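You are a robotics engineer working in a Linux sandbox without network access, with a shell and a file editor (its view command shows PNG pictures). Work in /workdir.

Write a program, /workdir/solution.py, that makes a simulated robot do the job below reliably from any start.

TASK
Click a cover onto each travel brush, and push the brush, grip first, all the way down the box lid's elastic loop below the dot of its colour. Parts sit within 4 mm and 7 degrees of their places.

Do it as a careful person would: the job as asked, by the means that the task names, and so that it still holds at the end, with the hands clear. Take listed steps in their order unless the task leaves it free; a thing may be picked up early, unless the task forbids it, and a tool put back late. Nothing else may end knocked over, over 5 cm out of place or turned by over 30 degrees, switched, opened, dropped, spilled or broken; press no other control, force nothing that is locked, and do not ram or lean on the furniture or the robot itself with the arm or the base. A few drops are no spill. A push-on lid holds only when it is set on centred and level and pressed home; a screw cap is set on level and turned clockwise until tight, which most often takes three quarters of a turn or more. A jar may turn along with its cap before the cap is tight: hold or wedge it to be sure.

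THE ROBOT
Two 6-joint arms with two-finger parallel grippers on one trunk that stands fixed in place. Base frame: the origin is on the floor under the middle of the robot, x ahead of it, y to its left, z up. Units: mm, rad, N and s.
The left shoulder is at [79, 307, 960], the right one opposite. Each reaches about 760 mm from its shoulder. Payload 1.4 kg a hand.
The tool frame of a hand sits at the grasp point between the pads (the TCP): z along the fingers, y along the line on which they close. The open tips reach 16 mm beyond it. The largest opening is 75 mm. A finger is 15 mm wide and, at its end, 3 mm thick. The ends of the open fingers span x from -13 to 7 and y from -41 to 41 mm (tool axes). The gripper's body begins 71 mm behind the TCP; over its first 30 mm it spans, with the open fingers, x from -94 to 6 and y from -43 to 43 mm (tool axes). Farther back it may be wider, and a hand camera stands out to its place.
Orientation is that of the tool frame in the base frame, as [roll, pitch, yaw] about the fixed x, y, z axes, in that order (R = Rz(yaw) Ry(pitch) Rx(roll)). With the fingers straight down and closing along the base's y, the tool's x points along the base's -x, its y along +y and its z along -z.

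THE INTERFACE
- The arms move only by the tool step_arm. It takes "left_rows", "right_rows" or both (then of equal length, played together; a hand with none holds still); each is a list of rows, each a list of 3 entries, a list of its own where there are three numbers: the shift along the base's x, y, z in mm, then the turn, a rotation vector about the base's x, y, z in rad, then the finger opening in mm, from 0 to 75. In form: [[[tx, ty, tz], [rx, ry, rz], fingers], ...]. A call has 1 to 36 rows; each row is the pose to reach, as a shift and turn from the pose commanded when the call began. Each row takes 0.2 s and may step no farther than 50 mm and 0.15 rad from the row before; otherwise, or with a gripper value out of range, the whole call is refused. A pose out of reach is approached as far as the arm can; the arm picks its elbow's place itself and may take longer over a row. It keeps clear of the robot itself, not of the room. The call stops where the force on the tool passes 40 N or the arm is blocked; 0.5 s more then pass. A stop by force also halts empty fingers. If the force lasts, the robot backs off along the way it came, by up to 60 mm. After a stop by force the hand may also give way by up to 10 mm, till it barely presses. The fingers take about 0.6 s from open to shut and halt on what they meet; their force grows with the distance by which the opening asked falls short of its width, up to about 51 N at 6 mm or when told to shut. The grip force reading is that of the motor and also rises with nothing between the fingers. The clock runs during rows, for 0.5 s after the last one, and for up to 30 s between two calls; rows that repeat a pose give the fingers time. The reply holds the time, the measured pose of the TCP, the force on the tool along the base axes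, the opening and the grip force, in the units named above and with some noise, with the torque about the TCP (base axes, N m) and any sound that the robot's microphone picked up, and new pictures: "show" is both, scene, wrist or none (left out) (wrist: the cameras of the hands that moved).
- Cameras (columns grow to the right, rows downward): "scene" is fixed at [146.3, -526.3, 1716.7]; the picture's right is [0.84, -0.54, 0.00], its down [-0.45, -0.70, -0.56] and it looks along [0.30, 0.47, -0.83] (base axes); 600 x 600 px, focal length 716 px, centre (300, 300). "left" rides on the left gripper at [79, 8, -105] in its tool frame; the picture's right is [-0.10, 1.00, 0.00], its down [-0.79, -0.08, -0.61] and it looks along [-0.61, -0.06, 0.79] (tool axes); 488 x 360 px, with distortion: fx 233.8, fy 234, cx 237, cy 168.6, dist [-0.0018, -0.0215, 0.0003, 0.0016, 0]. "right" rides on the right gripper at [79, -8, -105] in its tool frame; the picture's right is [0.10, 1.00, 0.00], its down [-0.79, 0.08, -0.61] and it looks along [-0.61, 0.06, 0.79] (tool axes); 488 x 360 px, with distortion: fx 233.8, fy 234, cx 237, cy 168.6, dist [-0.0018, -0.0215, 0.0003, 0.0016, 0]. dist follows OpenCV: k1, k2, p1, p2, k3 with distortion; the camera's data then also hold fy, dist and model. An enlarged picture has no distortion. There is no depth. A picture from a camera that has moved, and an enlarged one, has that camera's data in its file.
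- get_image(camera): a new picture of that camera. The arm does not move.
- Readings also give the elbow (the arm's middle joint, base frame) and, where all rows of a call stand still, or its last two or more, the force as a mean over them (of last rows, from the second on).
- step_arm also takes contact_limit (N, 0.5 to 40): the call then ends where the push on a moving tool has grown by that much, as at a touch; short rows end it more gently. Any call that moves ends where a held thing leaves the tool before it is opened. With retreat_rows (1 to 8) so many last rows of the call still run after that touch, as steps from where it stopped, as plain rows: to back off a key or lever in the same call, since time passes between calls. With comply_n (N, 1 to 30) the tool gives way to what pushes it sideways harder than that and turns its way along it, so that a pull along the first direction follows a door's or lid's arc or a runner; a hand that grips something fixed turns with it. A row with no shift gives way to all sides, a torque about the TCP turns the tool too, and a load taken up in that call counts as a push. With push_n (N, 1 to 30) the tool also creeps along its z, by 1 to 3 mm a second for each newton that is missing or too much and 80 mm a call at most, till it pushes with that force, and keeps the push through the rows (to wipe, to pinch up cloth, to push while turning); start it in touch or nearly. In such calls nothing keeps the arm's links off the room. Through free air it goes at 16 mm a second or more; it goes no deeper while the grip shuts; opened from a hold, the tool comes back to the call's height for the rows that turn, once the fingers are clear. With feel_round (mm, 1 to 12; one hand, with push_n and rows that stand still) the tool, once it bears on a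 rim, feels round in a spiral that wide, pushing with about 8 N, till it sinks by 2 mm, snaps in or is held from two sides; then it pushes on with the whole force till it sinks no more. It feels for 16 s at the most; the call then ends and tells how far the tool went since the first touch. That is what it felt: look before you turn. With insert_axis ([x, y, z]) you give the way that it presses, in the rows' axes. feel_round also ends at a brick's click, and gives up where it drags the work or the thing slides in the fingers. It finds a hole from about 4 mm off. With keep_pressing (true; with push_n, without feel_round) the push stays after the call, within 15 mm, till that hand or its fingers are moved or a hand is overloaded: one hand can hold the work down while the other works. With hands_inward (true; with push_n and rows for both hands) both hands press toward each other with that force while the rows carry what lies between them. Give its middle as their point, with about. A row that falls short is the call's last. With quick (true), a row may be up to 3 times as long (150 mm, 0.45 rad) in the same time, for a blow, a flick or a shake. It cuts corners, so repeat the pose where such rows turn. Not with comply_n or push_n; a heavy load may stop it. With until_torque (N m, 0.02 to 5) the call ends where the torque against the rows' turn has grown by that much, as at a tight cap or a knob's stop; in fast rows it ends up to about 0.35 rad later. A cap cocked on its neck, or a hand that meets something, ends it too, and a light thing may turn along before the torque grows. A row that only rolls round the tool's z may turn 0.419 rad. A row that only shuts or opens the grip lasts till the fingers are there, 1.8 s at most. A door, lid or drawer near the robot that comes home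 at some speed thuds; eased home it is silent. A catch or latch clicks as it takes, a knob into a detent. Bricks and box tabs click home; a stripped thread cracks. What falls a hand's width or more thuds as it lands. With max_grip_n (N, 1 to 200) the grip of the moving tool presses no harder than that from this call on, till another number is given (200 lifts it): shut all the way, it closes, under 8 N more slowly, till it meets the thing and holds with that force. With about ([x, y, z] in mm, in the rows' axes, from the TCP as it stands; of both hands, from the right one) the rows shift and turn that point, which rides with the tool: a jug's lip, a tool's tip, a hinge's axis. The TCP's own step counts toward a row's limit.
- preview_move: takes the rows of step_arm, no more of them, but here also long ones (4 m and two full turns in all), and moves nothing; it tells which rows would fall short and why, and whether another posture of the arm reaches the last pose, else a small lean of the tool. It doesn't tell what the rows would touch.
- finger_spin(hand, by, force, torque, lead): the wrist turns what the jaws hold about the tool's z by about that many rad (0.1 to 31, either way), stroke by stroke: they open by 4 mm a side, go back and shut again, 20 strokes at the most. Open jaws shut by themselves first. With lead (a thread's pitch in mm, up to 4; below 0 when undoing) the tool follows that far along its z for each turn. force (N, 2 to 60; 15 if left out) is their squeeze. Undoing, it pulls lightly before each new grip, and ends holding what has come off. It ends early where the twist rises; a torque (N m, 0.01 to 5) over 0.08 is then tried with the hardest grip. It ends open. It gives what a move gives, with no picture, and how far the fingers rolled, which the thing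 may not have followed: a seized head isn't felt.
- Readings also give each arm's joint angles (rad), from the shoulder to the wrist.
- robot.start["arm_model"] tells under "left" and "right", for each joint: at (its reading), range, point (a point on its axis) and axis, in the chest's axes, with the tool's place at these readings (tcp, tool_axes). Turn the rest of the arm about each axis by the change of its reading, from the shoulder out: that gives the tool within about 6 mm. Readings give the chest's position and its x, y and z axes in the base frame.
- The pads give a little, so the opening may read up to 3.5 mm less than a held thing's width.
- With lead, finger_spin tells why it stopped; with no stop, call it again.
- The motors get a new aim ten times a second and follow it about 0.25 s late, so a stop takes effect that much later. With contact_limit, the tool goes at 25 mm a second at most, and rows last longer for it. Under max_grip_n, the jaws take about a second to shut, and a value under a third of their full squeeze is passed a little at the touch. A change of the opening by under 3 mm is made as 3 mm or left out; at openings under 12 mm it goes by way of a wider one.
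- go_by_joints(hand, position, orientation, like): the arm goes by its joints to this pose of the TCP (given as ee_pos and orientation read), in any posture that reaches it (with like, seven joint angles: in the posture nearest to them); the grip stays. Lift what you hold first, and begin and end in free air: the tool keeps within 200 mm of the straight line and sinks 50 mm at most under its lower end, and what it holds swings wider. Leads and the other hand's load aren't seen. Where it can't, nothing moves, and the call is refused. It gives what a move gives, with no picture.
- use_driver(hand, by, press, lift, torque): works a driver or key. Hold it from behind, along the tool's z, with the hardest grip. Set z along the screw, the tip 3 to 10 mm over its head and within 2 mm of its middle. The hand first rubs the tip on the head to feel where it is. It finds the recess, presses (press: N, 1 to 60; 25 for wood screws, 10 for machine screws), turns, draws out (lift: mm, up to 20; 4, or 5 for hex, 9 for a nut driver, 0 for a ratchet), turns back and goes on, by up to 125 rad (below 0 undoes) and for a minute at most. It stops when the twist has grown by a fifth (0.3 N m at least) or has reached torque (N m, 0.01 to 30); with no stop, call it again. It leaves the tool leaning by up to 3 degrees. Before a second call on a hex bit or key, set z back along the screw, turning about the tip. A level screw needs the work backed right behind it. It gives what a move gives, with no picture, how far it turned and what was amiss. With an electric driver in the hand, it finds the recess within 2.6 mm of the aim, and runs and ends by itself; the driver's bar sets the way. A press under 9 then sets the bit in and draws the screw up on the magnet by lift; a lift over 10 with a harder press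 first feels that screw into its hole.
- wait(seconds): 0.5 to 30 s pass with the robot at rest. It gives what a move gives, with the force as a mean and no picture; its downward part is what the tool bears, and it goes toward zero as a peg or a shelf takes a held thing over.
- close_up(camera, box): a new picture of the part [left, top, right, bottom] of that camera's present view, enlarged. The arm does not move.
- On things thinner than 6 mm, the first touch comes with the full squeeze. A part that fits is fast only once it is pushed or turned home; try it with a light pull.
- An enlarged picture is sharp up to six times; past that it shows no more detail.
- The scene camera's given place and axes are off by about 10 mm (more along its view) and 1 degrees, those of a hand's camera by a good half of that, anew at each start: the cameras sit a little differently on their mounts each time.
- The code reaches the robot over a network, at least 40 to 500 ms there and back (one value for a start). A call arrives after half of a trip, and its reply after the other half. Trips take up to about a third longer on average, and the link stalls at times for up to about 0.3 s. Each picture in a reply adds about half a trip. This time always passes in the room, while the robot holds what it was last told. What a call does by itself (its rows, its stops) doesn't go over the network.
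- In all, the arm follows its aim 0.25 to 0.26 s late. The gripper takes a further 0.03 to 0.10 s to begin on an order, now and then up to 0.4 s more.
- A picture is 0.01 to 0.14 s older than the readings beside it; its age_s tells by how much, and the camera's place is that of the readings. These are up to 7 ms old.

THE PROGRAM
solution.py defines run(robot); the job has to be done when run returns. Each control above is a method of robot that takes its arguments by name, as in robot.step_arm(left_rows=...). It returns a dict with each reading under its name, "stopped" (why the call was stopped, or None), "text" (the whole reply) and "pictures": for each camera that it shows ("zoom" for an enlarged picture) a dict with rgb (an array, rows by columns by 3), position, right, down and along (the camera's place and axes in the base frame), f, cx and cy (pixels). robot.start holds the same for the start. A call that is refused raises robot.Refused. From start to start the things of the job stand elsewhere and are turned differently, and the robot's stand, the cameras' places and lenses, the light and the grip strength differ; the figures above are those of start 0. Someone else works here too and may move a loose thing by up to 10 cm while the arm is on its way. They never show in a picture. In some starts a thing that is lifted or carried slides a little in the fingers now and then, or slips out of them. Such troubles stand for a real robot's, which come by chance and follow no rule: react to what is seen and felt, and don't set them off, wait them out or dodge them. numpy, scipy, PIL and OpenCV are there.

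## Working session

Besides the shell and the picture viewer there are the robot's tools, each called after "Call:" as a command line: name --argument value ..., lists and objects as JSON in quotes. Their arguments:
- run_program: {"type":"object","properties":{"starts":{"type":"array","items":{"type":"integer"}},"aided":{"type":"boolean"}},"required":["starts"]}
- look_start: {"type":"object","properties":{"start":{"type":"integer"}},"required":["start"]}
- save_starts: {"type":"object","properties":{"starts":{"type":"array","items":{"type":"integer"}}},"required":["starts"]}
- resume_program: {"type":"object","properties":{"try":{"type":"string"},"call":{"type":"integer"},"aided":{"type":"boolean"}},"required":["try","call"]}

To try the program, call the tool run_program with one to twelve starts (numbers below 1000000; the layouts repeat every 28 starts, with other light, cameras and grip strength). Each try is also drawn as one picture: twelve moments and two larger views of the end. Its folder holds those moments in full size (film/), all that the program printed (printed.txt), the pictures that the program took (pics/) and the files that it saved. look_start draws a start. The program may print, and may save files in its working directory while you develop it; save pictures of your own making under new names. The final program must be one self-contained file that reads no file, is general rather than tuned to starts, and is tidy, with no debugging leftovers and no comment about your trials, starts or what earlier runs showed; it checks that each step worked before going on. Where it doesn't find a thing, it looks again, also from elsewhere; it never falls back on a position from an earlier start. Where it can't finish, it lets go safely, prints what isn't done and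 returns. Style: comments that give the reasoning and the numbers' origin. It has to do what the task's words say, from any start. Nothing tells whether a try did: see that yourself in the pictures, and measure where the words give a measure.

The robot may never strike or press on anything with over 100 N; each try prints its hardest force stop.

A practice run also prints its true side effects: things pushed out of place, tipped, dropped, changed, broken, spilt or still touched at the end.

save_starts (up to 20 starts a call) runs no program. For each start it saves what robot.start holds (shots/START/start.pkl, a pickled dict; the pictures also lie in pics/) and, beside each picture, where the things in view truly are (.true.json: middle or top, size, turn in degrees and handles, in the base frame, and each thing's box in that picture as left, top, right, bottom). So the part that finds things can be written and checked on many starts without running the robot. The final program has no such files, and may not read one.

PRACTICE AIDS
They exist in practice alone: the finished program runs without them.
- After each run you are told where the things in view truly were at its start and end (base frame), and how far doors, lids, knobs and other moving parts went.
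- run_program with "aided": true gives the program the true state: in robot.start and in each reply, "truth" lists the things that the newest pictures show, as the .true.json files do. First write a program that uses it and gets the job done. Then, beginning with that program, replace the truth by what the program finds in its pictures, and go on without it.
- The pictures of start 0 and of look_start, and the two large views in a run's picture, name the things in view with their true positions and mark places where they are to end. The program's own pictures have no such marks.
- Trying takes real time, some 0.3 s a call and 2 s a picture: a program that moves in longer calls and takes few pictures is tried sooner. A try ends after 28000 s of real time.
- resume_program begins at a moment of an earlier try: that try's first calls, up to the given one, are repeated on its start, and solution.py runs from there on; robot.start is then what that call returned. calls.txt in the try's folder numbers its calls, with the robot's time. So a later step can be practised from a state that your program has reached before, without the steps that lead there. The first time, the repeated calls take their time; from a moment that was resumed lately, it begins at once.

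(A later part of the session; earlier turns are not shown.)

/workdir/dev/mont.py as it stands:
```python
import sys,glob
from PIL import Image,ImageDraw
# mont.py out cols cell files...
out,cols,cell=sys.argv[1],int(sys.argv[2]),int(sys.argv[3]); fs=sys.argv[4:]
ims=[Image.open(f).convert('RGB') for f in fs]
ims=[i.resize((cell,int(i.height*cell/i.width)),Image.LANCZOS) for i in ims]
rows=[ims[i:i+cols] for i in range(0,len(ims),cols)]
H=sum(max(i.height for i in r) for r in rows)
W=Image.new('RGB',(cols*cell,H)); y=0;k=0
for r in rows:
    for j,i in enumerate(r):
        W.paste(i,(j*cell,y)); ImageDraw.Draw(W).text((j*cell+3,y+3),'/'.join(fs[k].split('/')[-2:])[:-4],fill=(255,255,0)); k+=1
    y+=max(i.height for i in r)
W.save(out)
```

Call:
run_program --starts '[14,9,17,18,19,20,21,23,25]'

```text
start 14: the program ran to its end; ended at 936 s after 591 calls; force stops 0; side effects: none; picture: runs/022_start14/film.png
truly, at the start (base frame, mm): walnut sketch box middle [390.0, -40.0, 760.0], turned -90.0 degrees; red travel brush middle [461.0, 166.0, 798.0], turned -80.0 degrees; yellow travel brush middle [447.0, 245.0, 799.0], turned -80.0 degrees; green travel brush middle [468.0, 127.0, 800.0], turned -80.0 degrees; blue travel brush middle [454.0, 206.0, 801.0], turned -80.0 degrees; brass travel cover middle [442.0, -192.0, 798.0], turned -85.0 degrees; brass travel cover middle [445.0, -232.0, 798.0], turned -85.0 degrees; brass travel cover middle [448.0, -272.0, 798.0], turned -85.0 degrees; brass travel cover middle [452.0, -312.0, 798.0], turned -85.0 degrees; cover peg block middle [447.0, -252.0, 759.0], turned -85.0 degrees; first toggle clip middle [570.0, -595.0, 773.0], turned to 115.0 degrees (shut 0.0, open 115.0);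 label middle [616.0, 545.0, 815.0], turned -90.0 degrees; drilled brush stand middle [458.0, 186.0, 757.0], turned -80.0 degrees; steel brush washer middle [622.0, -595.0, 773.0], turned -90.0 degrees; third toggle clip middle [653.0, -547.0, 773.0], turned to 115.0 degrees (shut 0.0, open 115.0)
truly, at the end (base frame, mm): walnut sketch box middle [390.0, -40.0, 760.0], turned -90.0 degrees; red travel brush middle [549.0, 11.0, 805.0], turned -130.0 degrees; yellow travel brush middle [550.0, -23.0, 806.0], turned -131.0 degrees; green travel brush middle [551.0, -57.0, 807.0], turned -112.0 degrees; blue travel brush middle [552.0, -91.0, 807.0], turned -131.0 degrees; brass travel cover middle [580.0, -23.0, 827.0], turned -94.0 degrees; brass travel cover middle [580.0, -91.0, 827.0], turned -100.0 degrees; brass travel cover middle [580.0, 11.0, 827.0], turned -98.0 degrees; brass travel cover middle [580.0, -57.0, 827.0], turned -90.0 degrees; cover peg block middle [444.0, -253.0, 759.0], turned -85.0 degrees; blue brush loop middle [532.0, -91.0, 795.0], slid to 0.1 (shut 0.0, open 3.0); drilled brush stand middle [460.0, 152.0, 757.0], turned -65.0 degrees; green brush loop middle [532.0, -57.0, 795.0], slid to 0.1 (shut 0.0, open 3.0); yellow brush loop middle [532.0, -23.0, 795.0], slid to 0.1 (shut 0.0, open 3.0); label middle [616.0, 545.0, 815.0], turned -90.0 degrees; walnut box lid middle [597.0, -40.0, 832.0], turned to 145.0 degrees (shut 0.0, open 145.0)
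truly, parts that move: first toggle clip turns from 0 (shut) to 115 (open) degrees: 115 at the start, 115 to 115 on the way, 115 at the end; third toggle clip turns from 0 (shut) to 115 (open) degrees: 115 at the start, 115 to 115 on the way, 115 at the end; red brush loop slides from 0 (shut) to 3 (open) mm: -0 at the start, -0 to 0.5 on the way, 0.1 at the end; yellow brush loop slides from 0 (shut) to 3 (open) mm: -0 at the start, -0 to 0.8 on the way, 0.1 at the end; green brush loop slides from 0 (shut) to 3 (open) mm: -0 at the start, -0 to 0.8 on the way, 0.1 at the end; walnut box lid turns from 0 (shut) to 145 (open) degrees: 145 at the start, 145 to 145 on the way, 145 at the end; blue brush loop slides from 0 (shut) to 3 (open) mm: -0 at the start, -0 to 0.7 on the way, 0.1 at the end
Trouble: the cover's mouth missed the brush's tip
Trouble: the right arm cannot reach
Trouble: the brush stand is not where it was
Trouble: the brush stand is not where it was
{'stand': [None, None, None, None], 'pegs': [None, None, None, None], 'lid': ['home', 'home', 'home', 'home']}

start 9: the program ran to its end; ended at 764 s after 454 calls; force stops 0; side effects: none; picture: runs/022_start9/film.png
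truly, at the start (base frame, mm): walnut sketch box middle [340.0, 10.0, 760.0], turned -90.0 degrees; red travel brush middle [365.0, 217.0, 798.0], turned -99.0 degrees; yellow travel brush middle [377.0, 296.0, 799.0], turned -99.0 degrees; green travel brush middle [359.0, 177.0, 800.0], turned -99.0 degrees; blue travel brush middle [371.0, 256.0, 801.0], turned -99.0 degrees; brass travel cover middle [349.0, -148.0, 798.0], turned -76.0 degrees; brass travel cover middle [359.0, -187.0, 798.0], turned -76.0 degrees; brass travel cover middle [368.0, -226.0, 798.0], turned -76.0 degrees; brass travel cover middle [378.0, -265.0, 798.0], turned -76.0 degrees; cover peg block middle [363.0, -207.0, 759.0], turned -76.0 degrees; drilled brush stand middle [368.0, 237.0, 757.0], turned -99.0 degrees; red brush loop middle [482.0, 61.0, 795.0], slid to -0.0 (shut 0.0, open 3.0); blue brush loop middle [482.0, -41.0, 795.0], slid to -0.0 (shut 0.0, open 3.0); yellow brush loop middle [482.0, 27.0, 795.0], slid to -0.0 (shut 0.0, open 3.0); green brush loop middle [482.0, -7.0, 795.0], slid to -0.0 (shut 0.0, open 3.0); walnut box lid middle [547.0, 10.0, 832.0], turned to 145.0 degrees (shut 0.0, open 145.0)
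truly, at the end (base frame, mm): walnut sketch box middle [340.0, 10.0, 760.0], turned -90.0 degrees; red travel brush middle [499.0, 61.0, 805.0], turned -164.0 degrees; yellow travel brush middle [500.0, 27.0, 806.0], turned -162.0 degrees; green travel brush middle [357.0, 176.0, 800.0], turned -92.0 degrees; blue travel brush middle [502.0, -41.0, 807.0], turned -161.0 degrees; brass travel cover middle [530.0, 26.0, 827.0], turned -95.0 degrees; brass travel cover middle [530.0, -42.0, 827.0], turned -89.0 degrees; brass travel cover middle [530.0, 61.0, 827.0], turned -97.0 degrees; brass travel cover middle [355.0, 175.0, 837.0], turned -29.0 degrees; drilled brush stand middle [368.0, 237.0, 757.0], turned -99.0 degrees; cover peg block middle [361.0, -207.0, 759.0], turned -78.0 degrees; red brush loop middle [482.0, 61.0, 795.0], slid to 0.1 (shut 0.0, open 3.0); yellow brush loop middle [482.0, 27.0, 795.0], slid to 0.1 (shut 0.0, open 3.0); green brush loop middle [482.0, -7.0, 795.0], slid to -0.0 (shut 0.0, open 3.0); walnut box lid middle [547.0, 10.0, 832.0], turned to 145.0 degrees (shut 0.0, open 145.0); blue brush loop middle [482.0, -41.0, 795.0], slid to 0.1 (shut 0.0, open 3.0)
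truly, parts that move: red brush loop slides from 0 (shut) to 3 (open) mm: -0 at the start, -0 to 0.5 on the way, 0.1 at the end; blue brush loop slides from 0 (shut) to 3 (open) mm: -0 at the start, -0 to 0.3 on the way, 0.1 at the end; yellow brush loop slides from 0 (shut) to 3 (open) mm: -0 at the start, -0 to 0.6 on the way, 0.1 at the end; green brush loop slides from 0 (shut) to 3 (open) mm: -0 at the start, -0 to -0 on the way, -0 at the end; walnut box lid turns from 0 (shut) to 145 (open) degrees: 145 at the start, 145 to 145 on the way, 145 at the end; first toggle clip turns from 0 (shut) to 115 (open) degrees: 115 at the start, 115 to 115 on the way, 115 at the end; third toggle clip turns from 0 (shut) to 115 (open) degrees: 115 at the start, 115 to 115 on the way, 115 at the end
Trouble: the brush stand is not where it was
Trouble: the brush stand is not where it was
Trouble: the brush stand is not where it was
Trouble: the brush stand is not where it was
Trouble: the brush stand is not where it was
Trouble: the brush stand is not where it was
Trouble: the brush stand is not where it was
Trouble: the brush stand is not where it was
{'stand': ['covered', None, None, None], 'pegs': [None, None, None, None], 'lid': ['home', None, 'home', 'home']}

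start 17: the program ran to its end; ended at 816 s after 436 calls; force stops 0; side effects: none; picture: runs/022_start17/film.png
truly, at the start (base frame, mm): walnut sketch box middle [290.0, -90.0, 760.0], turned -90.0 degrees; red travel brush middle [316.0, 125.0, 798.0], turned -83.0 degrees; yellow travel brush middle [306.0, 205.0, 799.0], turned -83.0 degrees; green travel brush middle [320.0, 85.0, 800.0], turned -83.0 degrees; blue travel brush middle [311.0, 165.0, 801.0], turned -83.0 degrees; brass travel cover middle [356.0, -265.0, 798.0], turned -96.0 degrees; brass travel cover middle [351.0, -305.0, 798.0], turned -96.0 degrees; brass travel cover middle [347.0, -344.0, 798.0], turned -96.0 degrees; brass travel cover middle [342.0, -384.0, 798.0], turned -96.0 degrees; blue brush loop middle [432.0, -141.0, 795.0], slid to -0.0 (shut 0.0, open 3.0); green brush loop middle [432.0, -107.0, 795.0], slid to -0.0 (shut 0.0, open 3.0); red brush loop middle [432.0, -39.0, 795.0], slid to -0.0 (shut 0.0, open 3.0); cover peg block middle [349.0, -324.0, 759.0], turned -96.0 degrees; drilled brush stand middle [313.0, 145.0, 757.0], turned -83.0 degrees; yellow brush loop middle [432.0, -73.0, 795.0], slid to -0.0 (shut 0.0, open 3.0); walnut box lid middle [497.0, -90.0, 832.0], turned to 145.0 degrees (shut 0.0, open 145.0)
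truly, at the end (base frame, mm): walnut sketch box middle [290.0, -90.0, 760.0], turned -90.0 degrees; red travel brush middle [449.0, -40.0, 805.0], turned -111.0 degrees; yellow travel brush middle [450.0, -72.0, 806.0], turned -131.0 degrees; green travel brush middle [451.0, -107.0, 806.0], turned -111.0 degrees; blue travel brush middle [452.0, -142.0, 807.0], turned -111.0 degrees; brass travel cover middle [480.0, -72.0, 827.0], turned -99.0 degrees; brass travel cover middle [480.0, -142.0, 827.0], turned -82.0 degrees; brass travel cover middle [480.0, -40.0, 827.0], turned -79.0 degrees; brass travel cover middle [480.0, -107.0, 827.0], turned -93.0 degrees; cover peg block middle [350.0, -325.0, 759.0], turned -96.0 degrees; blue brush loop middle [432.0, -141.0, 795.0], slid to 0.1 (shut 0.0, open 3.0); green brush loop middle [432.0, -107.0, 795.0], slid to 0.1 (shut 0.0, open 3.0); label middle [516.0, 495.0, 815.0], turned -90.0 degrees; drilled brush stand middle [313.0, 145.0, 757.0], turned -83.0 degrees; yellow brush loop middle [432.0, -73.0, 795.0], slid to 0.1 (shut 0.0, open 3.0); walnut box lid middle [497.0, -90.0, 832.0], turned to 145.0 degrees (shut 0.0, open 145.0)
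truly, parts that move: blue brush loop slides from 0 (shut) to 3 (open) mm: -0 at the start, -0 to 1.6 on the way, 0.1 at the end; green brush loop slides from 0 (shut) to 3 (open) mm: -0 at the start, -0 to 1.8 on the way, 0.1 at the end; red brush loop slides from 0 (shut) to 3 (open) mm: -0 at the start, -0 to 0.5 on the way, 0.1 at the end; yellow brush loop slides from 0 (shut) to 3 (open) mm: -0 at the start, -0 to 0.2 on the way, 0.1 at the end; walnut box lid turns from 0 (shut) to 145 (open) degrees: 145 at the start, 145 to 145 on the way, 145 at the end; third toggle clip turns from 0 (shut) to 115 (open) degrees: 115 at the start, 115 to 115 on the way, 115 at the end
Trouble: the cover's mouth missed the brush's tip
{'stand': [None, None, None, None], 'pegs': [None, None, None, None], 'lid': ['home', 'home', 'home', 'home']}

start 18: the program ran to its end; ended at 562 s after 309 calls; force stops 0; side effects: tb cover1 is still touched; picture: runs/022_start18/film.png
truly, at the start (base frame, mm): walnut sketch box middle [440.0, -40.0, 760.0], turned -90.0 degrees; red travel brush middle [510.0, 174.0, 798.0], turned -80.0 degrees; yellow travel brush middle [496.0, 253.0, 799.0], turned -80.0 degrees; green travel brush middle [517.0, 134.0, 800.0], turned -80.0 degrees; blue travel brush middle [503.0, 213.0, 801.0], turned -80.0 degrees; brass travel cover middle [449.0, -214.0, 798.0], turned -80.0 degrees; brass travel cover middle [456.0, -253.0, 798.0], turned -80.0 degrees; brass travel cover middle [463.0, -293.0, 798.0], turned -80.0 degrees; brass travel cover middle [470.0, -332.0, 798.0], turned -80.0 degrees; cover peg block middle [459.0, -273.0, 759.0], turned -80.0 degrees; blue brush loop middle [582.0, -91.0, 795.0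], slid to -0.0 (shut 0.0, open 3.0); drilled brush stand middle [507.0, 194.0, 757.0], turned -80.0 degrees; green brush loop middle [582.0, -57.0, 795.0], slid to -0.0 (shut 0.0, open 3.0); red brush loop middle [582.0, 11.0, 795.0], slid to -0.0 (shut 0.0, open 3.0); yellow brush loop middle [582.0, -23.0, 795.0], slid to -0.0 (shut 0.0, open 3.0); walnut box lid middle [647.0, -40.0, 832.0], turned to 145.0 degrees (shut 0.0, open 145.0)
truly, at the end (base frame, mm): walnut sketch box middle [440.0, -40.0, 760.0], turned -90.0 degrees; red travel brush middle [510.0, 174.0, 798.0], turned -80.0 degrees; yellow travel brush middle [600.0, -24.0, 806.0], turned -130.0 degrees; green travel brush middle [518.0, 135.0, 800.0], turned -83.0 degrees; blue travel brush middle [503.0, 213.0, 801.0], turned -80.0 degrees; brass travel cover middle [630.0, -24.0, 827.0], turned -93.0 degrees; brass travel cover middle [266.0, 377.0, 988.0], turned -12.0 degrees; brass travel cover middle [462.0, -293.0, 798.0], turned -80.0 degrees; brass travel cover middle [469.0, -332.0, 798.0], turned -80.0 degrees; cover peg block middle [459.0, -273.0, 759.0], turned -80.0 degrees; drilled brush stand middle [507.0, 194.0, 757.0], turned -80.0 degrees; blue brush loop middle [582.0, -91.0, 795.0], slid to -0.0 (shut 0.0, open 3.0); green brush loop middle [582.0, -57.0, 795.0], slid to -0.0 (shut 0.0, open 3.0)
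truly, parts that move: blue brush loop slides from 0 (shut) to 3 (open) mm: -0 at the start, -0 to -0 on the way, -0 at the end; green brush loop slides from 0 (shut) to 3 (open) mm: -0 at the start, -0 to -0 on the way, -0 at the end; red brush loop slides from 0 (shut) to 3 (open) mm: -0 at the start, -0 to -0 on the way, -0 at the end; yellow brush loop slides from 0 (shut) to 3 (open) mm: -0 at the start, -0 to 0.5 on the way, 0.1 at the end; walnut box lid turns from 0 (shut) to 145 (open) degrees: 145 at the start, 145 to 145 on the way, 145 at the end; first toggle clip turns from 0 (shut) to 115 (open) degrees: 115 at the start, 115 to 115 on the way, 115 at the end
Trouble: the part in the left hand was not seen
Trouble: the part in the left hand was not seen
Trouble: the part in the left hand was not seen
Trouble: the part in the left hand was not seen
Trouble: the part in the left hand was not seen
Trouble: the part in the left hand was not seen
Trouble: the part in the left hand was not seen
Trouble: the part in the left hand was not seen
{'stand': ['brush', 'brush', 'brush', None], 'pegs': ['cover', 'cover', None, None], 'lid': [None, None, 'home', None]}

start 19: the program ran to its end; ended at 1164 s after 622 calls; force stops 0; side effects: none; picture: runs/022_start19/film.png
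truly, at the start (base frame, mm): walnut sketch box middle [340.0, 10.0, 760.0], turned -90.0 degrees; red travel brush middle [380.0, 232.0, 798.0], turned -67.0 degrees; yellow travel brush middle [349.0, 305.0, 799.0], turned -67.0 degrees; green travel brush middle [395.0, 195.0, 800.0], turned -67.0 degrees; blue travel brush middle [365.0, 269.0, 801.0], turned -67.0 degrees; brass travel cover middle [415.0, -161.0, 798.0], turned -106.0 degrees; brass travel cover middle [404.0, -199.0, 798.0], turned -106.0 degrees; brass travel cover middle [393.0, -238.0, 798.0], turned -106.0 degrees; brass travel cover middle [381.0, -276.0, 798.0], turned -106.0 degrees; drilled brush stand middle [372.0, 250.0, 757.0], turned -67.0 degrees; red brush loop middle [482.0, 61.0, 795.0], slid to -0.0 (shut 0.0, open 3.0); yellow brush loop middle [482.0, 27.0, 795.0], slid to -0.0 (shut 0.0, open 3.0); green brush loop middle [482.0, -7.0, 795.0], slid to -0.0 (shut 0.0, open 3.0); blue brush loop middle [482.0, -41.0, 795.0], slid to -0.0 (shut 0.0, open 3.0); cover peg block middle [398.0, -218.0, 759.0], turned -106.0 degrees; walnut box lid middle [547.0, 10.0, 832.0], turned to 145.0 degrees (shut 0.0, open 145.0)
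truly, at the end (base frame, mm): walnut sketch box middle [340.0, 10.0, 760.0], turned -90.0 degrees; red travel brush middle [499.0, 60.0, 805.0], turned -119.0 degrees; yellow travel brush middle [500.0, 27.0, 806.0], turned -131.0 degrees; green travel brush middle [501.0, -8.0, 807.0], turned -124.0 degrees; blue travel brush middle [502.0, -41.0, 807.0], turned -131.0 degrees; brass travel cover middle [530.0, 26.0, 827.0], turned -97.0 degrees; brass travel cover middle [530.0, -41.0, 827.0], turned -97.0 degrees; brass travel cover middle [530.0, 60.0, 827.0], turned -99.0 degrees; brass travel cover middle [530.0, -8.0, 827.0], turned -107.0 degrees; cover peg block middle [397.0, -219.0, 759.0], turned -107.0 degrees; drilled brush stand middle [372.0, 250.0, 757.0], turned -67.0 degrees; blue brush loop middle [482.0, -41.0, 795.0], slid to 0.1 (shut 0.0, open 3.0); first toggle clip middle [520.0, -545.0, 773.0], turned to 115.0 degrees (shut 0.0, open 115.0); green brush loop middle [482.0, -7.0, 795.0], slid to 0.2 (shut 0.0, open 3.0); third toggle clip middle [603.0, -497.0, 773.0], turned to 115.0 degrees (shut 0.0, open 115.0); label middle [566.0, 595.0, 815.0], turned -90.0 degrees
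truly, parts that move: red brush loop slides from 0 (shut) to 3 (open) mm: -0 at the start, -0 to 0.7 on the way, 0.3 at the end; yellow brush loop slides from 0 (shut) to 3 (open) mm: -0 at the start, -0 to 0.7 on the way, 0.1 at the end; green brush loop slides from 0 (shut) to 3 (open) mm: -0 at the start, -0 to 0.6 on the way, 0.2 at the end; blue brush loop slides from 0 (shut) to 3 (open) mm: -0 at the start, -0 to 0.5 on the way, 0.1 at the end; walnut box lid turns from 0 (shut) to 145 (open) degrees: 145 at the start, 145 to 145 on the way, 145 at the end; first toggle clip turns from 0 (shut) to 115 (open) degrees: 115 at the start, 115 to 115 on the way, 115 at the end; third toggle clip turns from 0 (shut) to 115 (open) degrees: 115 at the start, 115 to 115 on the way, 115 at the end
Trouble: the cover's mouth missed the brush's tip
Trouble: the cover's mouth missed the brush's tip
Trouble: the cover's mouth missed the brush's tip
Trouble: the cover's mouth missed the brush's tip
Trouble: the cover's mouth missed the brush's tip
{'stand': [None, None, None, None], 'pegs': [None, None, None, None], 'lid': ['home', 'home', 'home', 'home']}

start 20: the program ran to its end; ended at 674 s after 397 calls; force stops 0; side effects: none; picture: runs/022_start20/film.png
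truly, at the start (base frame, mm): walnut sketch box middle [290.0, -90.0, 760.0], turned -90.0 degrees; red travel brush middle [361.0, 115.0, 798.0], turned -69.0 degrees; yellow travel brush middle [332.0, 190.0, 799.0], turned -69.0 degrees; green travel brush middle [375.0, 78.0, 800.0], turned -69.0 degrees; blue travel brush middle [346.0, 153.0, 801.0], turned -69.0 degrees; brass travel cover middle [354.0, -260.0, 798.0], turned -88.0 degrees; brass travel cover middle [356.0, -300.0, 798.0], turned -88.0 degrees; brass travel cover middle [357.0, -340.0, 798.0], turned -88.0 degrees; brass travel cover middle [358.0, -379.0, 798.0], turned -88.0 degrees; blue brush loop middle [432.0, -141.0, 795.0], slid to -0.0 (shut 0.0, open 3.0); green brush loop middle [432.0, -107.0, 795.0], slid to -0.0 (shut 0.0, open 3.0); red brush loop middle [432.0, -39.0, 795.0], slid to -0.0 (shut 0.0, open 3.0); cover peg block middle [356.0, -320.0, 759.0], turned -88.0 degrees; yellow brush loop middle [432.0, -73.0, 795.0], slid to -0.0 (shut 0.0, open 3.0); walnut box lid middle [497.0, -90.0, 832.0], turned to 145.0 degrees (shut 0.0, open 145.0); drilled brush stand middle [354.0, 134.0, 757.0], turned -69.0 degrees
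truly, at the end (base frame, mm): walnut sketch box middle [290.0, -90.0, 760.0], turned -90.0 degrees; red travel brush middle [449.0, -38.0, 805.0], turned -110.0 degrees; yellow travel brush middle [450.0, -73.0, 806.0], turned -112.0 degrees; green travel brush middle [451.0, -107.0, 806.0], turned -104.0 degrees; blue travel brush middle [452.0, -140.0, 807.0], turned -111.0 degrees; brass travel cover middle [480.0, -73.0, 827.0], turned -92.0 degrees; brass travel cover middle [480.0, -140.0, 827.0], turned -86.0 degrees; brass travel cover middle [480.0, -38.0, 827.0], turned -86.0 degrees; brass travel cover middle [480.0, -107.0, 827.0], turned -65.0 degrees; cover peg block middle [357.0, -320.0, 759.0], turned -88.0 degrees; blue brush loop middle [432.0, -141.0, 795.0], slid to 0.1 (shut 0.0, open 3.0); green brush loop middle [432.0, -107.0, 795.0], slid to 0.2 (shut 0.0, open 3.0); walnut box lid middle [497.0, -90.0, 832.0], turned to 145.0 degrees (shut 0.0, open 145.0); label middle [516.0, 495.0, 815.0], turned -90.0 degrees; yellow brush loop middle [432.0, -73.0, 795.0], slid to 0.1 (shut 0.0, open 3.0); drilled brush stand middle [354.0, 134.0, 757.0], turned -69.0 degrees
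truly, parts that move: blue brush loop slides from 0 (shut) to 3 (open) mm: -0 at the start, -0 to 0.2 on the way, 0.1 at the end; green brush loop slides from 0 (shut) to 3 (open) mm: -0 at the start, -0 to 0.3 on the way, 0.2 at the end; red brush loop slides from 0 (shut) to 3 (open) mm: -0 at the start, -0 to 0.5 on the way, 0.1 at the end; yellow brush loop slides from 0 (shut) to 3 (open) mm: -0 at the start, -0 to 0.2 on the way, 0.1 at the end; walnut box lid turns from 0 (shut) to 145 (open) degrees: 145 at the start, 145 to 145 on the way, 145 at the end; third toggle clip turns from 0 (shut) to 115 (open) degrees: 115 at the start, 115 to 115 on the way, 115 at the end
{'stand': [None, None, None, None], 'pegs': [None, None, None, None], 'lid': ['home', 'home', 'home', 'home']}

start 21: the program ran to its end; ended at 1122 s after 576 calls; force stops 0; side effects: none; picture: runs/022_start21/film.png
truly, at the start (base frame, mm): walnut sketch box middle [340.0, 10.0, 760.0], turned -90.0 degrees; red travel brush middle [356.0, 224.0, 798.0], turned -96.0 degrees; yellow travel brush middle [364.0, 304.0, 799.0], turned -96.0 degrees; green travel brush middle [352.0, 185.0, 800.0], turned -96.0 degrees; blue travel brush middle [360.0, 264.0, 801.0], turned -96.0 degrees; brass travel cover middle [371.0, -151.0, 798.0], turned -75.0 degrees; brass travel cover middle [381.0, -189.0, 798.0], turned -75.0 degrees; brass travel cover middle [392.0, -228.0, 798.0], turned -75.0 degrees; brass travel cover middle [402.0, -267.0, 798.0], turned -75.0 degrees; cover peg block middle [387.0, -209.0, 759.0], turned -75.0 degrees; blue brush loop middle [482.0, -41.0, 795.0], slid to -0.0 (shut 0.0, open 3.0); green brush loop middle [482.0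, -7.0, 795.0], slid to -0.0 (shut 0.0, open 3.0); yellow brush loop middle [482.0, 27.0, 795.0], slid to -0.0 (shut 0.0, open 3.0); walnut box lid middle [547.0, 10.0, 832.0], turned to 145.0 degrees (shut 0.0, open 145.0); red brush loop middle [482.0, 61.0, 795.0], slid to -0.0 (shut 0.0, open 3.0); drilled brush stand middle [358.0, 244.0, 757.0], turned -96.0 degrees
truly, at the end (base frame, mm): walnut sketch box middle [340.0, 11.0, 760.0], turned -90.0 degrees; red travel brush middle [500.0, 61.0, 805.0], turned -144.0 degrees; yellow travel brush middle [501.0, 27.0, 806.0], turned -162.0 degrees; green travel brush middle [501.0, -7.0, 806.0], turned -130.0 degrees; blue travel brush middle [502.0, -41.0, 807.0], turned -162.0 degrees; brass travel cover middle [531.0, 26.0, 827.0], turned -94.0 degrees; brass travel cover middle [531.0, -41.0, 827.0], turned -92.0 degrees; brass travel cover middle [531.0, 60.0, 827.0], turned -90.0 degrees; brass travel cover middle [531.0, -8.0, 827.0], turned -82.0 degrees; cover peg block middle [387.0, -209.0, 759.0], turned -75.0 degrees; drilled brush stand middle [358.0, 245.0, 757.0], turned -96.0 degrees; blue brush loop middle [482.0, -41.0, 795.0], slid to 0.1 (shut 0.0, open 3.0); first toggle clip middle [520.0, -545.0, 773.0], turned to 115.0 degrees (shut 0.0, open 115.0); green brush loop middle [483.0, -7.0, 795.0], slid to 0.1 (shut 0.0, open 3.0); third toggle clip middle [603.0, -497.0, 773.0], turned to 115.0 degrees (shut 0.0, open 115.0); label middle [566.0, 595.0, 815.0], turned -90.0 degrees
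truly, parts that move: blue brush loop slides from 0 (shut) to 3 (open) mm: -0 at the start, -0 to 0.6 on the way, 0.1 at the end; green brush loop slides from 0 (shut) to 3 (open) mm: -0 at the start, -0 to 0.7 on the way, 0.1 at the end; yellow brush loop slides from 0 (shut) to 3 (open) mm: -0 at the start, -0 to 0.6 on the way, 0.1 at the end; walnut box lid turns from 0 (shut) to 145 (open) degrees: 145 at the start, 145 to 145 on the way, 145 at the end; red brush loop slides from 0 (shut) to 3 (open) mm: -0 at the start, -0 to 0.5 on the way, 0.2 at the end; first toggle clip turns from 0 (shut) to 115 (open) degrees: 115 at the start, 115 to 115 on the way, 115 at the end; third toggle clip turns from 0 (shut) to 115 (open) degrees: 115 at the start, 115 to 115 on the way, 115 at the end
Trouble: the cover's mouth missed the brush's tip
Trouble: the cover's mouth missed the brush's tip
Trouble: the cover's mouth missed the brush's tip
Trouble: the right arm cannot reach
{'stand': [None, None, None, None], 'pegs': [None, None, None, None], 'lid': ['home', 'home', 'home', 'home']}

start 23: the program ran to its end; ended at 662 s after 402 calls; force stops 0; side effects: tb cover2 is still touched; picture: runs/022_start23/film.png
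truly, at the start (base frame, mm): walnut sketch box middle [390.0, 10.0, 760.0], turned -90.0 degrees; red travel brush middle [415.0, 224.0, 798.0], turned -84.0 degrees; yellow travel brush middle [406.0, 303.0, 799.0], turned -84.0 degrees; green travel brush middle [419.0, 184.0, 800.0], turned -84.0 degrees; blue travel brush middle [411.0, 263.0, 801.0], turned -84.0 degrees; brass travel cover middle [459.0, -153.0, 798.0], turned -88.0 degrees; brass travel cover middle [460.0, -193.0, 798.0], turned -88.0 degrees; brass travel cover middle [462.0, -233.0, 798.0], turned -88.0 degrees; brass travel cover middle [463.0, -273.0, 798.0], turned -88.0 degrees; blue brush loop middle [532.0, -41.0, 795.0], slid to -0.0 (shut 0.0, open 3.0); cover peg block middle [461.0, -213.0, 759.0], turned -88.0 degrees; green brush loop middle [532.0, -7.0, 795.0], slid to -0.0 (shut 0.0, open 3.0); yellow brush loop middle [532.0, 27.0, 795.0], slid to -0.0 (shut 0.0, open 3.0); red brush loop middle [532.0, 61.0, 795.0], slid to -0.0 (shut 0.0, open 3.0); walnut box lid middle [597.0, 10.0, 832.0], turned to 145.0 degrees (shut 0.0, open 145.0); drilled brush stand middle [413.0, 243.0, 757.0], turned -84.0 degrees
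truly, at the end (base frame, mm): walnut sketch box middle [390.0, 10.0, 760.0], turned -90.0 degrees; red travel brush middle [415.0, 224.0, 798.0], turned -84.0 degrees; yellow travel brush middle [550.0, 27.0, 806.0], turned -160.0 degrees; green travel brush middle [418.0, 183.0, 800.0], turned -81.0 degrees; blue travel brush middle [552.0, -41.0, 807.0], turned -143.0 degrees; brass travel cover middle [580.0, 27.0, 827.0], turned -105.0 degrees; brass travel cover middle [580.0, -41.0, 827.0], turned -108.0 degrees; brass travel cover middle [223.0, 390.0, 988.0], turned -28.0 degrees; brass travel cover middle [463.0, -273.0, 798.0], turned -88.0 degrees; cover peg block middle [460.0, -213.0, 759.0], turned -88.0 degrees; drilled brush stand middle [413.0, 243.0, 757.0], turned -84.0 degrees; blue brush loop middle [532.0, -41.0, 795.0], slid to 0.2 (shut 0.0, open 3.0); first toggle clip middle [570.0, -545.0, 773.0], turned to 115.0 degrees (shut 0.0, open 115.0); green brush loop middle [532.0, -7.0, 795.0], slid to -0.0 (shut 0.0, open 3.0)
truly, parts that move: blue brush loop slides from 0 (shut) to 3 (open) mm: -0 at the start, -0 to 0.9 on the way, 0.2 at the end; green brush loop slides from 0 (shut) to 3 (open) mm: -0 at the start, -0 to -0 on the way, -0 at the end; yellow brush loop slides from 0 (shut) to 3 (open) mm: -0 at the start, -0 to 0.7 on the way, 0.1 at the end; red brush loop slides from 0 (shut) to 3 (open) mm: -0 at the start, -0 to -0 on the way, -0 at the end; walnut box lid turns from 0 (shut) to 145 (open) degrees: 145 at the start, 145 to 145 on the way, 145 at the end; first toggle clip turns from 0 (shut) to 115 (open) degrees: 115 at the start, 115 to 115 on the way, 115 at the end; third toggle clip turns from 0 (shut) to 115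 (open) degrees: 115 at the start, 115 to 115 on the way, 115 at the end
Trouble: the part in the left hand was not seen
Trouble: the part in the left hand was not seen
Trouble: the part in the left hand was not seen
Trouble: the part in the left hand was not seen
Trouble: the part in the left hand was not seen
Trouble: the part in the left hand was not seen
Trouble: the part in the left hand was not seen
Trouble: the part in the left hand was not seen
{'stand': ['brush', 'brush', None, None], 'pegs': ['cover', None, None, None], 'lid': ['home', None, 'home', None]}

start 25: the program ran to its end; ended at 837 s after 473 calls; force stops 0; side effects: none; picture: runs/022_start25/film.png
truly, at the start (base frame, mm): walnut sketch box middle [440.0, 10.0, 760.0], turned -90.0 degrees; red travel brush middle [477.0, 206.0, 798.0], turned -108.0 degrees; yellow travel brush middle [501.0, 282.0, 799.0], turned -108.0 degrees; green travel brush middle [465.0, 167.0, 800.0], turned -108.0 degrees; blue travel brush middle [489.0, 244.0, 801.0], turned -108.0 degrees; brass travel cover middle [510.0, -159.0, 798.0], turned -95.0 degrees; brass travel cover middle [507.0, -199.0, 798.0], turned -95.0 degrees; brass travel cover middle [504.0, -239.0, 798.0], turned -95.0 degrees; brass travel cover middle [500.0, -278.0, 798.0], turned -95.0 degrees; drilled brush stand middle [483.0, 225.0, 757.0], turned -108.0 degrees; cover peg block middle [505.0, -219.0, 759.0], turned -95.0 degrees; first toggle clip middle [620.0, -545.0, 773.0], turned to 115.0 degrees (shut 0.0, open 115.0)
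truly, at the end (base frame, mm): walnut sketch box middle [439.0, 10.0, 760.0], turned -90.0 degrees; red travel brush middle [598.0, 60.0, 805.0], turned -162.0 degrees; yellow travel brush middle [599.0, 26.0, 806.0], turned 161.0 degrees; green travel brush middle [600.0, -8.0, 806.0], turned -161.0 degrees; blue travel brush middle [600.0, -41.0, 807.0], turned 161.0 degrees; brass travel cover middle [629.0, 26.0, 827.0], turned -107.0 degrees; brass travel cover middle [629.0, -42.0, 827.0], turned -107.0 degrees; brass travel cover middle [630.0, 59.0, 827.0], turned -92.0 degrees; brass travel cover middle [629.0, -9.0, 827.0], turned -87.0 degrees; cover peg block middle [505.0, -219.0, 759.0], turned -95.0 degrees; drilled brush stand middle [483.0, 225.0, 757.0], turned -108.0 degrees
truly, parts that move: first toggle clip turns from 0 (shut) to 115 (open) degrees: 115 at the start, 115 to 115 on the way, 115 at the end; red brush loop slides from 0 (shut) to 3 (open) mm: -0 at the start, -0 to 1.9 on the way, 0.1 at the end; yellow brush loop slides from 0 (shut) to 3 (open) mm: -0 at the start, -0 to 0.8 on the way, 0.1 at the end; green brush loop slides from 0 (shut) to 3 (open) mm: -0 at the start, -0 to 1.5 on the way, 0.1 at the end; blue brush loop slides from 0 (shut) to 3 (open) mm: -0 at the start, -0 to 1.7 on the way, 0.1 at the end; walnut box lid turns from 0 (shut) to 145 (open) degrees: 145 at the start, 145 to 145 on the way, 145 at the end; third toggle clip turns from 0 (shut) to 115 (open) degrees: 115 at the start, 115 to 115 on the way, 115 at the end
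{'stand': [None, None, None, None], 'pegs': [None, None, None, None], 'lid': ['home', 'home', 'home', 'home']}
```

```bash
cd /workdir; for s in 14 17 19 21; do echo $s; grep "dip\|PRINT\|== set_cover" runs/022_start$s/log.txt | sed 's/  */ /g; s/== set_cover \(c[0-9]*\) t[0-9.]* \([rl]\).*/\n\1 \2/' | tr '\n' ' ' | sed 's/ c\([0-9]*\) \([rl]\) /\n\2 /g; s/c[0-9]* dip //g; s/Trouble: //g' | cut -c1-200; echo; done
```

```text
14

r  from [ 1.7 0.1 18.8]  off [-2.2 0.1 0.2] 
l  from [ 2.9 -0.1 20.1]  off [-2.6 -0.1 1.6] 
r  from [ 2.7 -0.1 20.2]  off [-1. -0. -0.] 
l  from [ 3.7 -0.2 20. ]  off [-1.5 -0.2 2.6] 
r  from [ 1.8 0.2 18.3]  off [-4.6 0.2 -1.3] PRINT c306 the cover's mouth missed the brush's tip PRINT c310 the right arm cannot reach 
r  from [ 2.2 -0.3 20. ]  off [-3. -0.6 -1.3] 
l  from [ 2.9 -0.3 18.9]  off [-2.1 -0.3 0.6] 
r  from [ 2. -1. 20.2]  off [-2.2 -1.2 -1.1] PRINT c482 the brush stand is not where it was PRINT c501 the brush stand is not where it was PRINT c591 {'stand': [None, None, None, None], 'pegs': [None,

17

r  from [ 2.6 0. 20.9]  off [0.3 0. 1.7] 
r  from [ 2.7 -0.6 21.3]  off [ 9. 0.8 13.9] PRINT c153 the cover's mouth missed the brush's tip 
r  from [ 3.2 -0.1 20.4]  off [-1.3 -0. 0.9] 
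r  from [ 2.4 -0.1 21. ]  off [ 0.3 -0.1 1.6] 
r  from [ 3.5 0.3 20.3]  off [-0.2 0. 2.6] PRINT c436 {'stand': [None, None, None, None], 'pegs': [None, None, None, None], 'lid': ['home', 'home', 'home', 'home']} 

19

r  from [ 1.8 0.1 21. ]  off [-4.6 0.1 -2.8] PRINT c62 the cover's mouth missed the brush's tip 
r  from [ 3.1 -0.2 20.5]  off [-3.4 -0.2 -5.2] 
l  from [ 4.5 0.3 21.2] PRINT c128 the cover's mouth missed the brush's tip 
l  from [ 4.8 -0. 21.3] PRINT c155 the cover's mouth missed the brush's tip 
l  from [ 4.8 0.1 19.8] PRINT c177 the cover's mouth missed the brush's tip 
l  from [ 4.4 0.1 21.7]  off [-1.9 0.1 2.3] 
r  from [ 2. -0.2 21.8]  off [-3.5 -0. -4.2] 
l  from [ 4.9 0.1 20.3] PRINT c311 the cover's mouth missed the brush's tip 
l  from [ 4.4 0. 20.4]  off [-2.8 0.1 0.3] 
r  from [ 1.6 -0. 19.2]  off [-2.5 -0. 1. ] 
l  from [ 3.3 0.4 19.8]  off [-0.9 0.4 2.6] 
r  from [ 2.3 0.4 21.9]  off [-1.3 0.4 -0.3] PRINT c622 {'stand': [None, None, None, None], 'pegs': [None, None, None, None], 'lid': ['home', 'home', 'home', 'home']} 

21

r  from [ 2. -0.1 21.2]  off [ 1.1 -0.1 3.8]  off [ 0.7 -0.1 2.9] 
l  from [ 4.1 0.3 19.9]  off [-3.1 -0.7 0.3] 
r  from [ 2.1 0.3 20.7]  off [-2.9 0.3 -2.3] 
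l  from [ 5.2 0. 20.8] PRINT c217 the cover's mouth missed the brush's tip 
l  from [ 5. -0.1 20.3] PRINT c247 the cover's mouth missed the brush's tip 
l  from [ 3.9 -0. 20.6]  off [-0.6 -0. 1.1] 
r  from [ 1.7 -0.1 19. ]  off [ 2.2 -0.1 5.2]  off [ 2.2 -0.1 5. ]  off [ 0.7 -0.1 -2.3] PRINT c361 the cover's mouth missed the brush's tip PRINT c365 the right arm cannot reach 
r  from [ 2.7 -0.1 18.3]  off [-2.4 -0.1 -0.2] 
r  from [ 2. 0. 17.8]  off [-1.8 0.1 -0.3] PRINT c576 {'stand': [None, None, None, None], 'pegs': [None, None, None, None], 'lid': ['home', 'home', 'home', 'home']} 
```

```bash
cd /workdir && grep -B12 -A3 "PRINT c153" runs/022_start17/log.txt | cut -c1-200; echo; grep -B3 -A3 "PRINT c310" runs/022_start14/log.txt | cut -c1-200;  grep -B12 -A12 "PRINT c482" runs/022_start14/log.txt | cut -c1-200; echo;  grep -B14 -A14 -m1 "PRINT" runs/022_start9/log.txt | cut -c1-200
```

```text
      c142 lift off [-1.1  0.1  0.7] F [ 0.2 -0.2 -2.7]
   [044 c143] cover score 0.79 n 79 at [ 358.8 -295.9  869.8] sd [1.1 0.2 0.4] moved [ 0.1  0.  -0.1 -0.  -0.2  0. ]
      seat right h 57.9 [-0.1  0.   6.7] slant 30.2 gap 10.8
== set_cover c143 t264.0 right cc-- bbb- --h-
   [045 c145] stand score 0.79 n 233 at [308.1 154.6 742.8] sd [0.4 0.6 0.8] moved [-0.1  1.3  1.2  0.6  0.5  0.1]
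   [046 c146] cover score 0.79 n 79 at [248.1 108.6 873.4] sd [0.5 1.  0.4] moved [-0.   0.   0.2 -0.   0.1  0. ]
      seat right h 57.8 [-0.1 -0.   6.7] slant 30.4 gap 10.8
   [047 c148] cover score 0.79 n 79 at [297.6 162.3 865.3] sd [0.5 1.  0.4] moved [ 0.1  0.  -0.   0.   0.   0. ]
      seat right h 57.8 [-0.2  0.   6.7] slant 30.4 gap 10.8
   [048 c149] brush3 score 0.70 n 100 at [306.3 173.8 797.8] sd [0.3 0.7 1.2] moved [0.6 0.3 0.3 0.2 0.4 0. ]
      c152 dip from [ 2.7 -0.6 21.3]
      c153 dip off [ 9.   0.8 13.9]
PRINT c153 Trouble: the cover's mouth missed the brush's tip
== regroup c156 t281.9 cc-- bbb- --h-
== take_stock c158 t289.4 stand cc-- bbb- --h-
   [052 c161] stand score 0.74 n 307 at [310.4 153.5 741.6] sd [0.4 0.2 0.7] moved [ 1.2  0.   0.1  0.1 -0.3  0.1]

      c306 dip off [-4.6  0.2 -1.3]
PRINT c306 Trouble: the cover's mouth missed the brush's tip
== regroup c309 t478.3 c--- bb-- h-h-
PRINT c310 Trouble: the right arm cannot reach
== regroup c313 t480.4 c--- bb-- h-h-
== take_stock c314 t482.6 stand c--- bb-- h-h-
   [095 c317] stand score 0.78 n 279 at [456.5 181.4 740.7] sd [0.3 0.2 0.5] moved [ 0.6  0.9 -0.9 -0.4 -0.4 -0.2]
   [134 c460] cover score 0.79 n 80 at [443.6 109.5 864.8] sd [0.8 0.8 0.3] moved [-0.1  0.   0.1 -0.   0.   0. ]
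      seat right h 57.4 [ 0.7 -0.2  6. ] slant 38.5 gap 10.6
   [135 c461] brush2 score 0.72 n 113 at [466.7 119.8 796.5] sd [0.6 0.6 1.1] moved [-0.3 -0.5 -0.6  3.3 -1.4  0. ]
      c467 dip from [ 2.  -1.  20.2]
      c468 dip off [-2.2 -1.2 -1.1]
      c469 set_cover off [ 1.2 -3.   1. ] F [4.6 4.6 0.5]
      c472 set_cover off [-1.3 -2.2 -3.7] F [2.2 2.7 0.8]
      c475 set_cover off [-0.5 -1.6  0.9] F [ 0.8 -0.1  1.7]
== take_cover c478 t747.5 ---- C--- h-hh
      take_top stand 0 slant 20 heading -24
   [136 c481] stand score 0.72 n 197 at [453.4 183.6 745.4] sd [0.9 0.5 1.4] moved [-2.9 -0.3  4.2  5.7 -1.4  3.6]
   [137 c482] stand score 0.75 n 206 at [453.7 183.4 745.3] sd [0.9 0.5 1.4] moved [-0.8 -3.8  4.   5.6 -1.7  0. ]
PRINT c482 Trouble: the brush stand is not where it was
== regroup c485 t757.5 ---- C--- h-hh
== find c487 t761.8 stand ---- C--- h-hh
   [141 c490] stand score 0.68 n 252 at [456.2 181.4 741.2] sd [0.6 0.2 0.9] moved [ 4.3  0.5  0.1  0.7 -0.   3.9]
== take_stock c490 t764.6 stand ---- C--- h-hh
   [142 c492] stand score 0.69 n 256 at [456.8 180.4 740.6] sd [0.4 0.2 0.5] moved [ 0.2  0.4 -0.5 -0.3  0.  -0.2]
      STOCK stand True ['covered', None, None, None]
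== take_stock c492 t768.5 pegs ---- C--- h-hh
   [143 c495] pegs score 0.83 n 102 at [ 437.6 -261.1  741.2] sd [0.4 0.6 0.6] moved [-0.7 -0.8  0.2 -0.3  0.5 -0.3]
      STOCK pegs True [None, None, None, None]
== take_stock c495 t776.9 lid ---- C--- h-hh
   [144 c497] lid score 0.89 n 292 at [495.5 -47.7 779.5] sd [0.3 0.2 0.5] moved [-1.9 -1.2 -1.   0.2  0.2  0.2]
      hue -137 -> 0 [ 42.   79.  163.5]

   [110 c361] cover score 0.77 n 78 at [296.4 110.9 873.3] sd [0.6 0.9 0.3] moved [ 0.1 -0.1 -0.2  0.  -0.3 -0. ]
      seat right h 57.5 [0.6 0.1 6.2] slant 34.2 gap 10.7
   [111 c363] cover score 0.79 n 79 at [349.3 157.9 865. ] sd [0.6 0.9 0.3] moved [-0.1 -0.  -0.   0.1 -0.  -0. ]
      seat right h 57.5 [0.6 0.2 6.2] slant 34.2 gap 10.7
   [112 c364] brush2 score 0.76 n 103 at [361.  169.3 798.1] sd [0.4 0.7 1.1] moved [-0.1  0.2  0.1  0.2  0.1 -0. ]
      c366 dip from [ 2.4  0.  21.5]
      c367 dip off [-0.9  0.   0.4]
      c368 set_cover off [-0.9 -2.1 -5. ] F [5.6 7.  0.7]
      c370 set_cover off [-0.1  0.1  1.9] F [2.  0.7 2. ]
      c371 set_cover off [-1.  -0.4 -0.6] F [0.3 1.2 2.7]
== take_cover c373 t658.3 ---- C--- h-hh
      take_top stand 0 slant 20 heading -23
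   [113 c376] stand score 0.74 n 224 at [370.1 231.2 743.5] sd [0.5 0.3 1. ] moved [-1.6  0.   1.4  4.   0.1  2.3]
   [114 c377] stand score 0.80 n 231 at [371.7 229.8 741.8] sd [0.6 0.3 1. ] moved [ 1.4 -3.4 -0.3  3.6 -0.6 -0.2]
PRINT c377 Trouble: the brush stand is not where it was
== regroup c380 t668.5 ---- C--- h-hh
== find c382 t674.2 stand ---- C--- h-hh
   [118 c385] stand score 0.79 n 283 at [370.9 230.7 741.2] sd [0.5 0.2 1.2] moved [ 3.2 -2.2 -0.8  2.5  0.   3.1]
== take_stock c385 t677.4 stand ---- C--- h-hh
   [119 c387] stand score 0.71 n 251 at [370.2 227.3 742.4] sd [0.5 0.3 0.6] moved [-0.5  0.4  0.3  3.2 -0.1  2.4]
   [120 c388] stand score 0.78 n 251 at [370.9 228.7 742.4] sd [0.5 0.3 0.7] moved [ 0.3 -0.6  0.3  3.5 -0.4  0.1]
PRINT c388 Trouble: the brush stand is not where it was
== regroup c391 t681.9 ---- C--- h-hh
== find c393 t687.6 stand ---- C--- h-hh
   [124 c396] stand score 0.79 n 283 at [372.3 227.5 740.8] sd [0.5 0.2 1.2] moved [ 4.3 -0.9 -1.3  2.2 -0.1  3. ]
== take_stock c396 t691.0 stand ---- C--- h-hh
   [125 c398] stand score 0.71 n 250 at [370.5 226.5 742.8] sd [0.4 0.3 0.6] moved [-1.2  1.9  0.6  3.1 -0.1  2.2]
   [126 c399] stand score 0.78 n 250 at [371.4 228.1 742.7] sd [0.5 0.3 0.7] moved [ 0.5 -0.3  0.5  3.4 -0.5  0. ]
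PRINT c399 Trouble: the brush stand is not where it was
```

```bash
cd /workdir && grep -B14 -A8 -m1 "PRINT" runs/022_start18/log.txt | cut -c1-200; echo; grep -B14 -A4 -m1 "PRINT" runs/022_start23/log.txt | cut -c1-200
```

```text
   [057 c204] covered score 0.83 n 158 at [509.8 134.9 797.9] sd [0.4 0.2 0.8] moved [ 0.   0.2  0.9 -0.   0.1  0. ]
   [058 c210] covered score 0.83 n 158 at [509.2 135.2 798.4] sd [0.6 0.3 0.6] moved [-0.3  0.1  0.5  0.  -0.8  0. ]
   [059 c212] covered score 0.85 n 158 at [509.5 135.5 799.6] sd [0.3 0.2 0.5] moved [-0.   0.4  1.2  0.1  0.4 -0. ]
   [060 c213] covered score 0.84 n 158 at [509.3 135.6 799.9] sd [0.3 0.2 0.5] moved [-0.1  0.1  0.3  0.  -0.3 -0. ]
      c215 lift off [-2.2  0.9 -3. ] F [ 0.3 -0.7 -3. ]
      c216 lift off [-1.2  0.8 -2.1] F [-0.2 -0.2 -3.4]
      c217 lift off [-1.2  0.8 -2.5] F [ 1.  -1.1 -2.9]
      c218 lift off [1.3 0.  0.7] F [ 1.3 -1.  -1.7]
   [061 c219] covered score 0.55 n 113 at [510.4 134.8 888.2] sd [1.5 0.7 0.6] moved [ 0.8 -0.1 15.6 -0.  -0.5  0. ]
   [062 c220] covered score 0.50 n 143 at [509.1 135.5 872.4] sd [1.1 0.5 0.6] moved [ 0.2 -0.  -0.2  0.   0.6 -0. ]
   [063 c221] covered score 0.56 n 131 at [524.  129.5 876. ] sd [3.4 1.3 1.8] moved [  2.   -0.1   1.4  -0.4 -14.   -0. ]
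      seat left h 55.2 [-2.5 -0.8  6.9] slant 5.9 gap 10.9
   [064 c222] covered score 0.46 n 132 at [524.3 129.3 876. ] sd [1.4 0.6 0.8] moved [ 0.2  0.2 -0.1  0.1 -0.2  0. ]
   [065 c223] covered score 0.50 n 134 at [524.4 129.1 875.6] sd [2.8 1.2 1.6] moved [-3.   0.1 -0.6  0.1 -3.5  0. ]
PRINT c223 Trouble: the part in the left hand was not seen
== regroup c226 t384.0 cc-- -bb- --h-
== take_stock c227 t389.6 stand cc-- -bb- --h-
   [069 c230] stand score 0.79 n 266 at [499.2 194.7 742.4] sd [0.4 0.4 0.6] moved [0.6 0.8 1.4 0.1 0.  0.1]
      STOCK stand True ['brush', 'brush', 'brush', None]
== take_stock c230 t401.6 pegs cc-- bbb- --h-
   [070 c232] pegs score 0.91 n 223 at [ 450.1 -273.6  740. ] sd [0.4 0.1 0.4] moved [-1.5 -0.2 -1.  -0.2  0.6  0.4]
      STOCK pegs True ['cover', 'cover', None, None]
== take_stock c232 t409.6 lid cc-- bbb- --h-

== take_cover c295 t481.1 c--- Cb-- h-h-
      take_top stand 0 slant 20 heading -20
   [089 c298] stand score 0.82 n 242 at [436.6 225.3 740.2] sd [0.4 0.2 0.6] moved [ 0.3  0.1  1.  -0.3 -0.   0. ]
   [090 c300] stand score 0.82 n 237 at [437.1 225.7 739.3] sd [0.4 0.2 0.6] moved [ 0.4  0.4  0.1 -0.2 -0.1 -0.1]
   [091 c301] covered score 0.78 n 158 at [441.  165.5 795.8] sd [0.4 0.2 0.9] moved [ 0.1  0.1  0.7 -0.1  0.8  0. ]
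   [092 c304] covered score 0.82 n 158 at [440.  164.4 796.6] sd [0.4 0.2 0.7] moved [-0.3 -1.3  0.7  0.2 -0.6 -0. ]
   [093 c308] covered score 0.83 n 158 at [439.5 164.7 797. ] sd [0.4 0.2 0.7] moved [-0.4  0.   0.5 -0.2 -0.3  0. ]
      c310 lift off [-3.6  0.3 -3.7] F [-0.4 -0.1 -3.5]
      c311 lift off [-2.3 -0.2 -2.9] F [-0.1 -0.3 -3. ]
      c312 lift off [-3.1  0.1 -1.8] F [-0.8  0.2 -2.6]
      c313 lift off [-1.8  0.2 -0.8] F [-0.6 -0.5 -2.6]
   [094 c314] covered score 0.54 n 122 at [438.3 163.7 878.9] sd [1.5 0.7 2. ] moved [ 0.6 -0.1 10.6  0.2 -0.5  0. ]
   [095 c315] covered score 0.53 n 146 at [437.4 164.1 868.3] sd [1.  0.5 0.7] moved [-0.  -0.  -0.   0.2 -0.1 -0. ]
   [096 c316] covered score 0.54 n 145 at [437.7 164.  867.9] sd [1.7 0.8 1.2] moved [ 0.6 -0.1 -0.4  0.2  0.2  0. ]
PRINT c316 Trouble: the part in the left hand was not seen
== regroup c319 t511.5 c--- -b-- h-h-
== take_stock c320 t514.7 stand c--- -b-- h-h-
   [100 c323] stand score 0.81 n 226 at [436.9 225.5 740.5] sd [0.4 0.5 0.7] moved [-0.   0.   1.4  0.2  0.   0.1]
      STOCK stand True ['brush', 'brush', None, None]
```

```bash
cd /workdir && python3 dev/mont.py /tmp/m.png 3 500 runs/022_start18/061_covered.jpg runs/022_start23/094_covered.jpg runs/022_start17/048_brush3.jpg runs/022_start9/114_stand.jpg runs/022_start9/120_stand.jpg runs/022_start14/137_stand.jpg
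```

```text
(no output)
```

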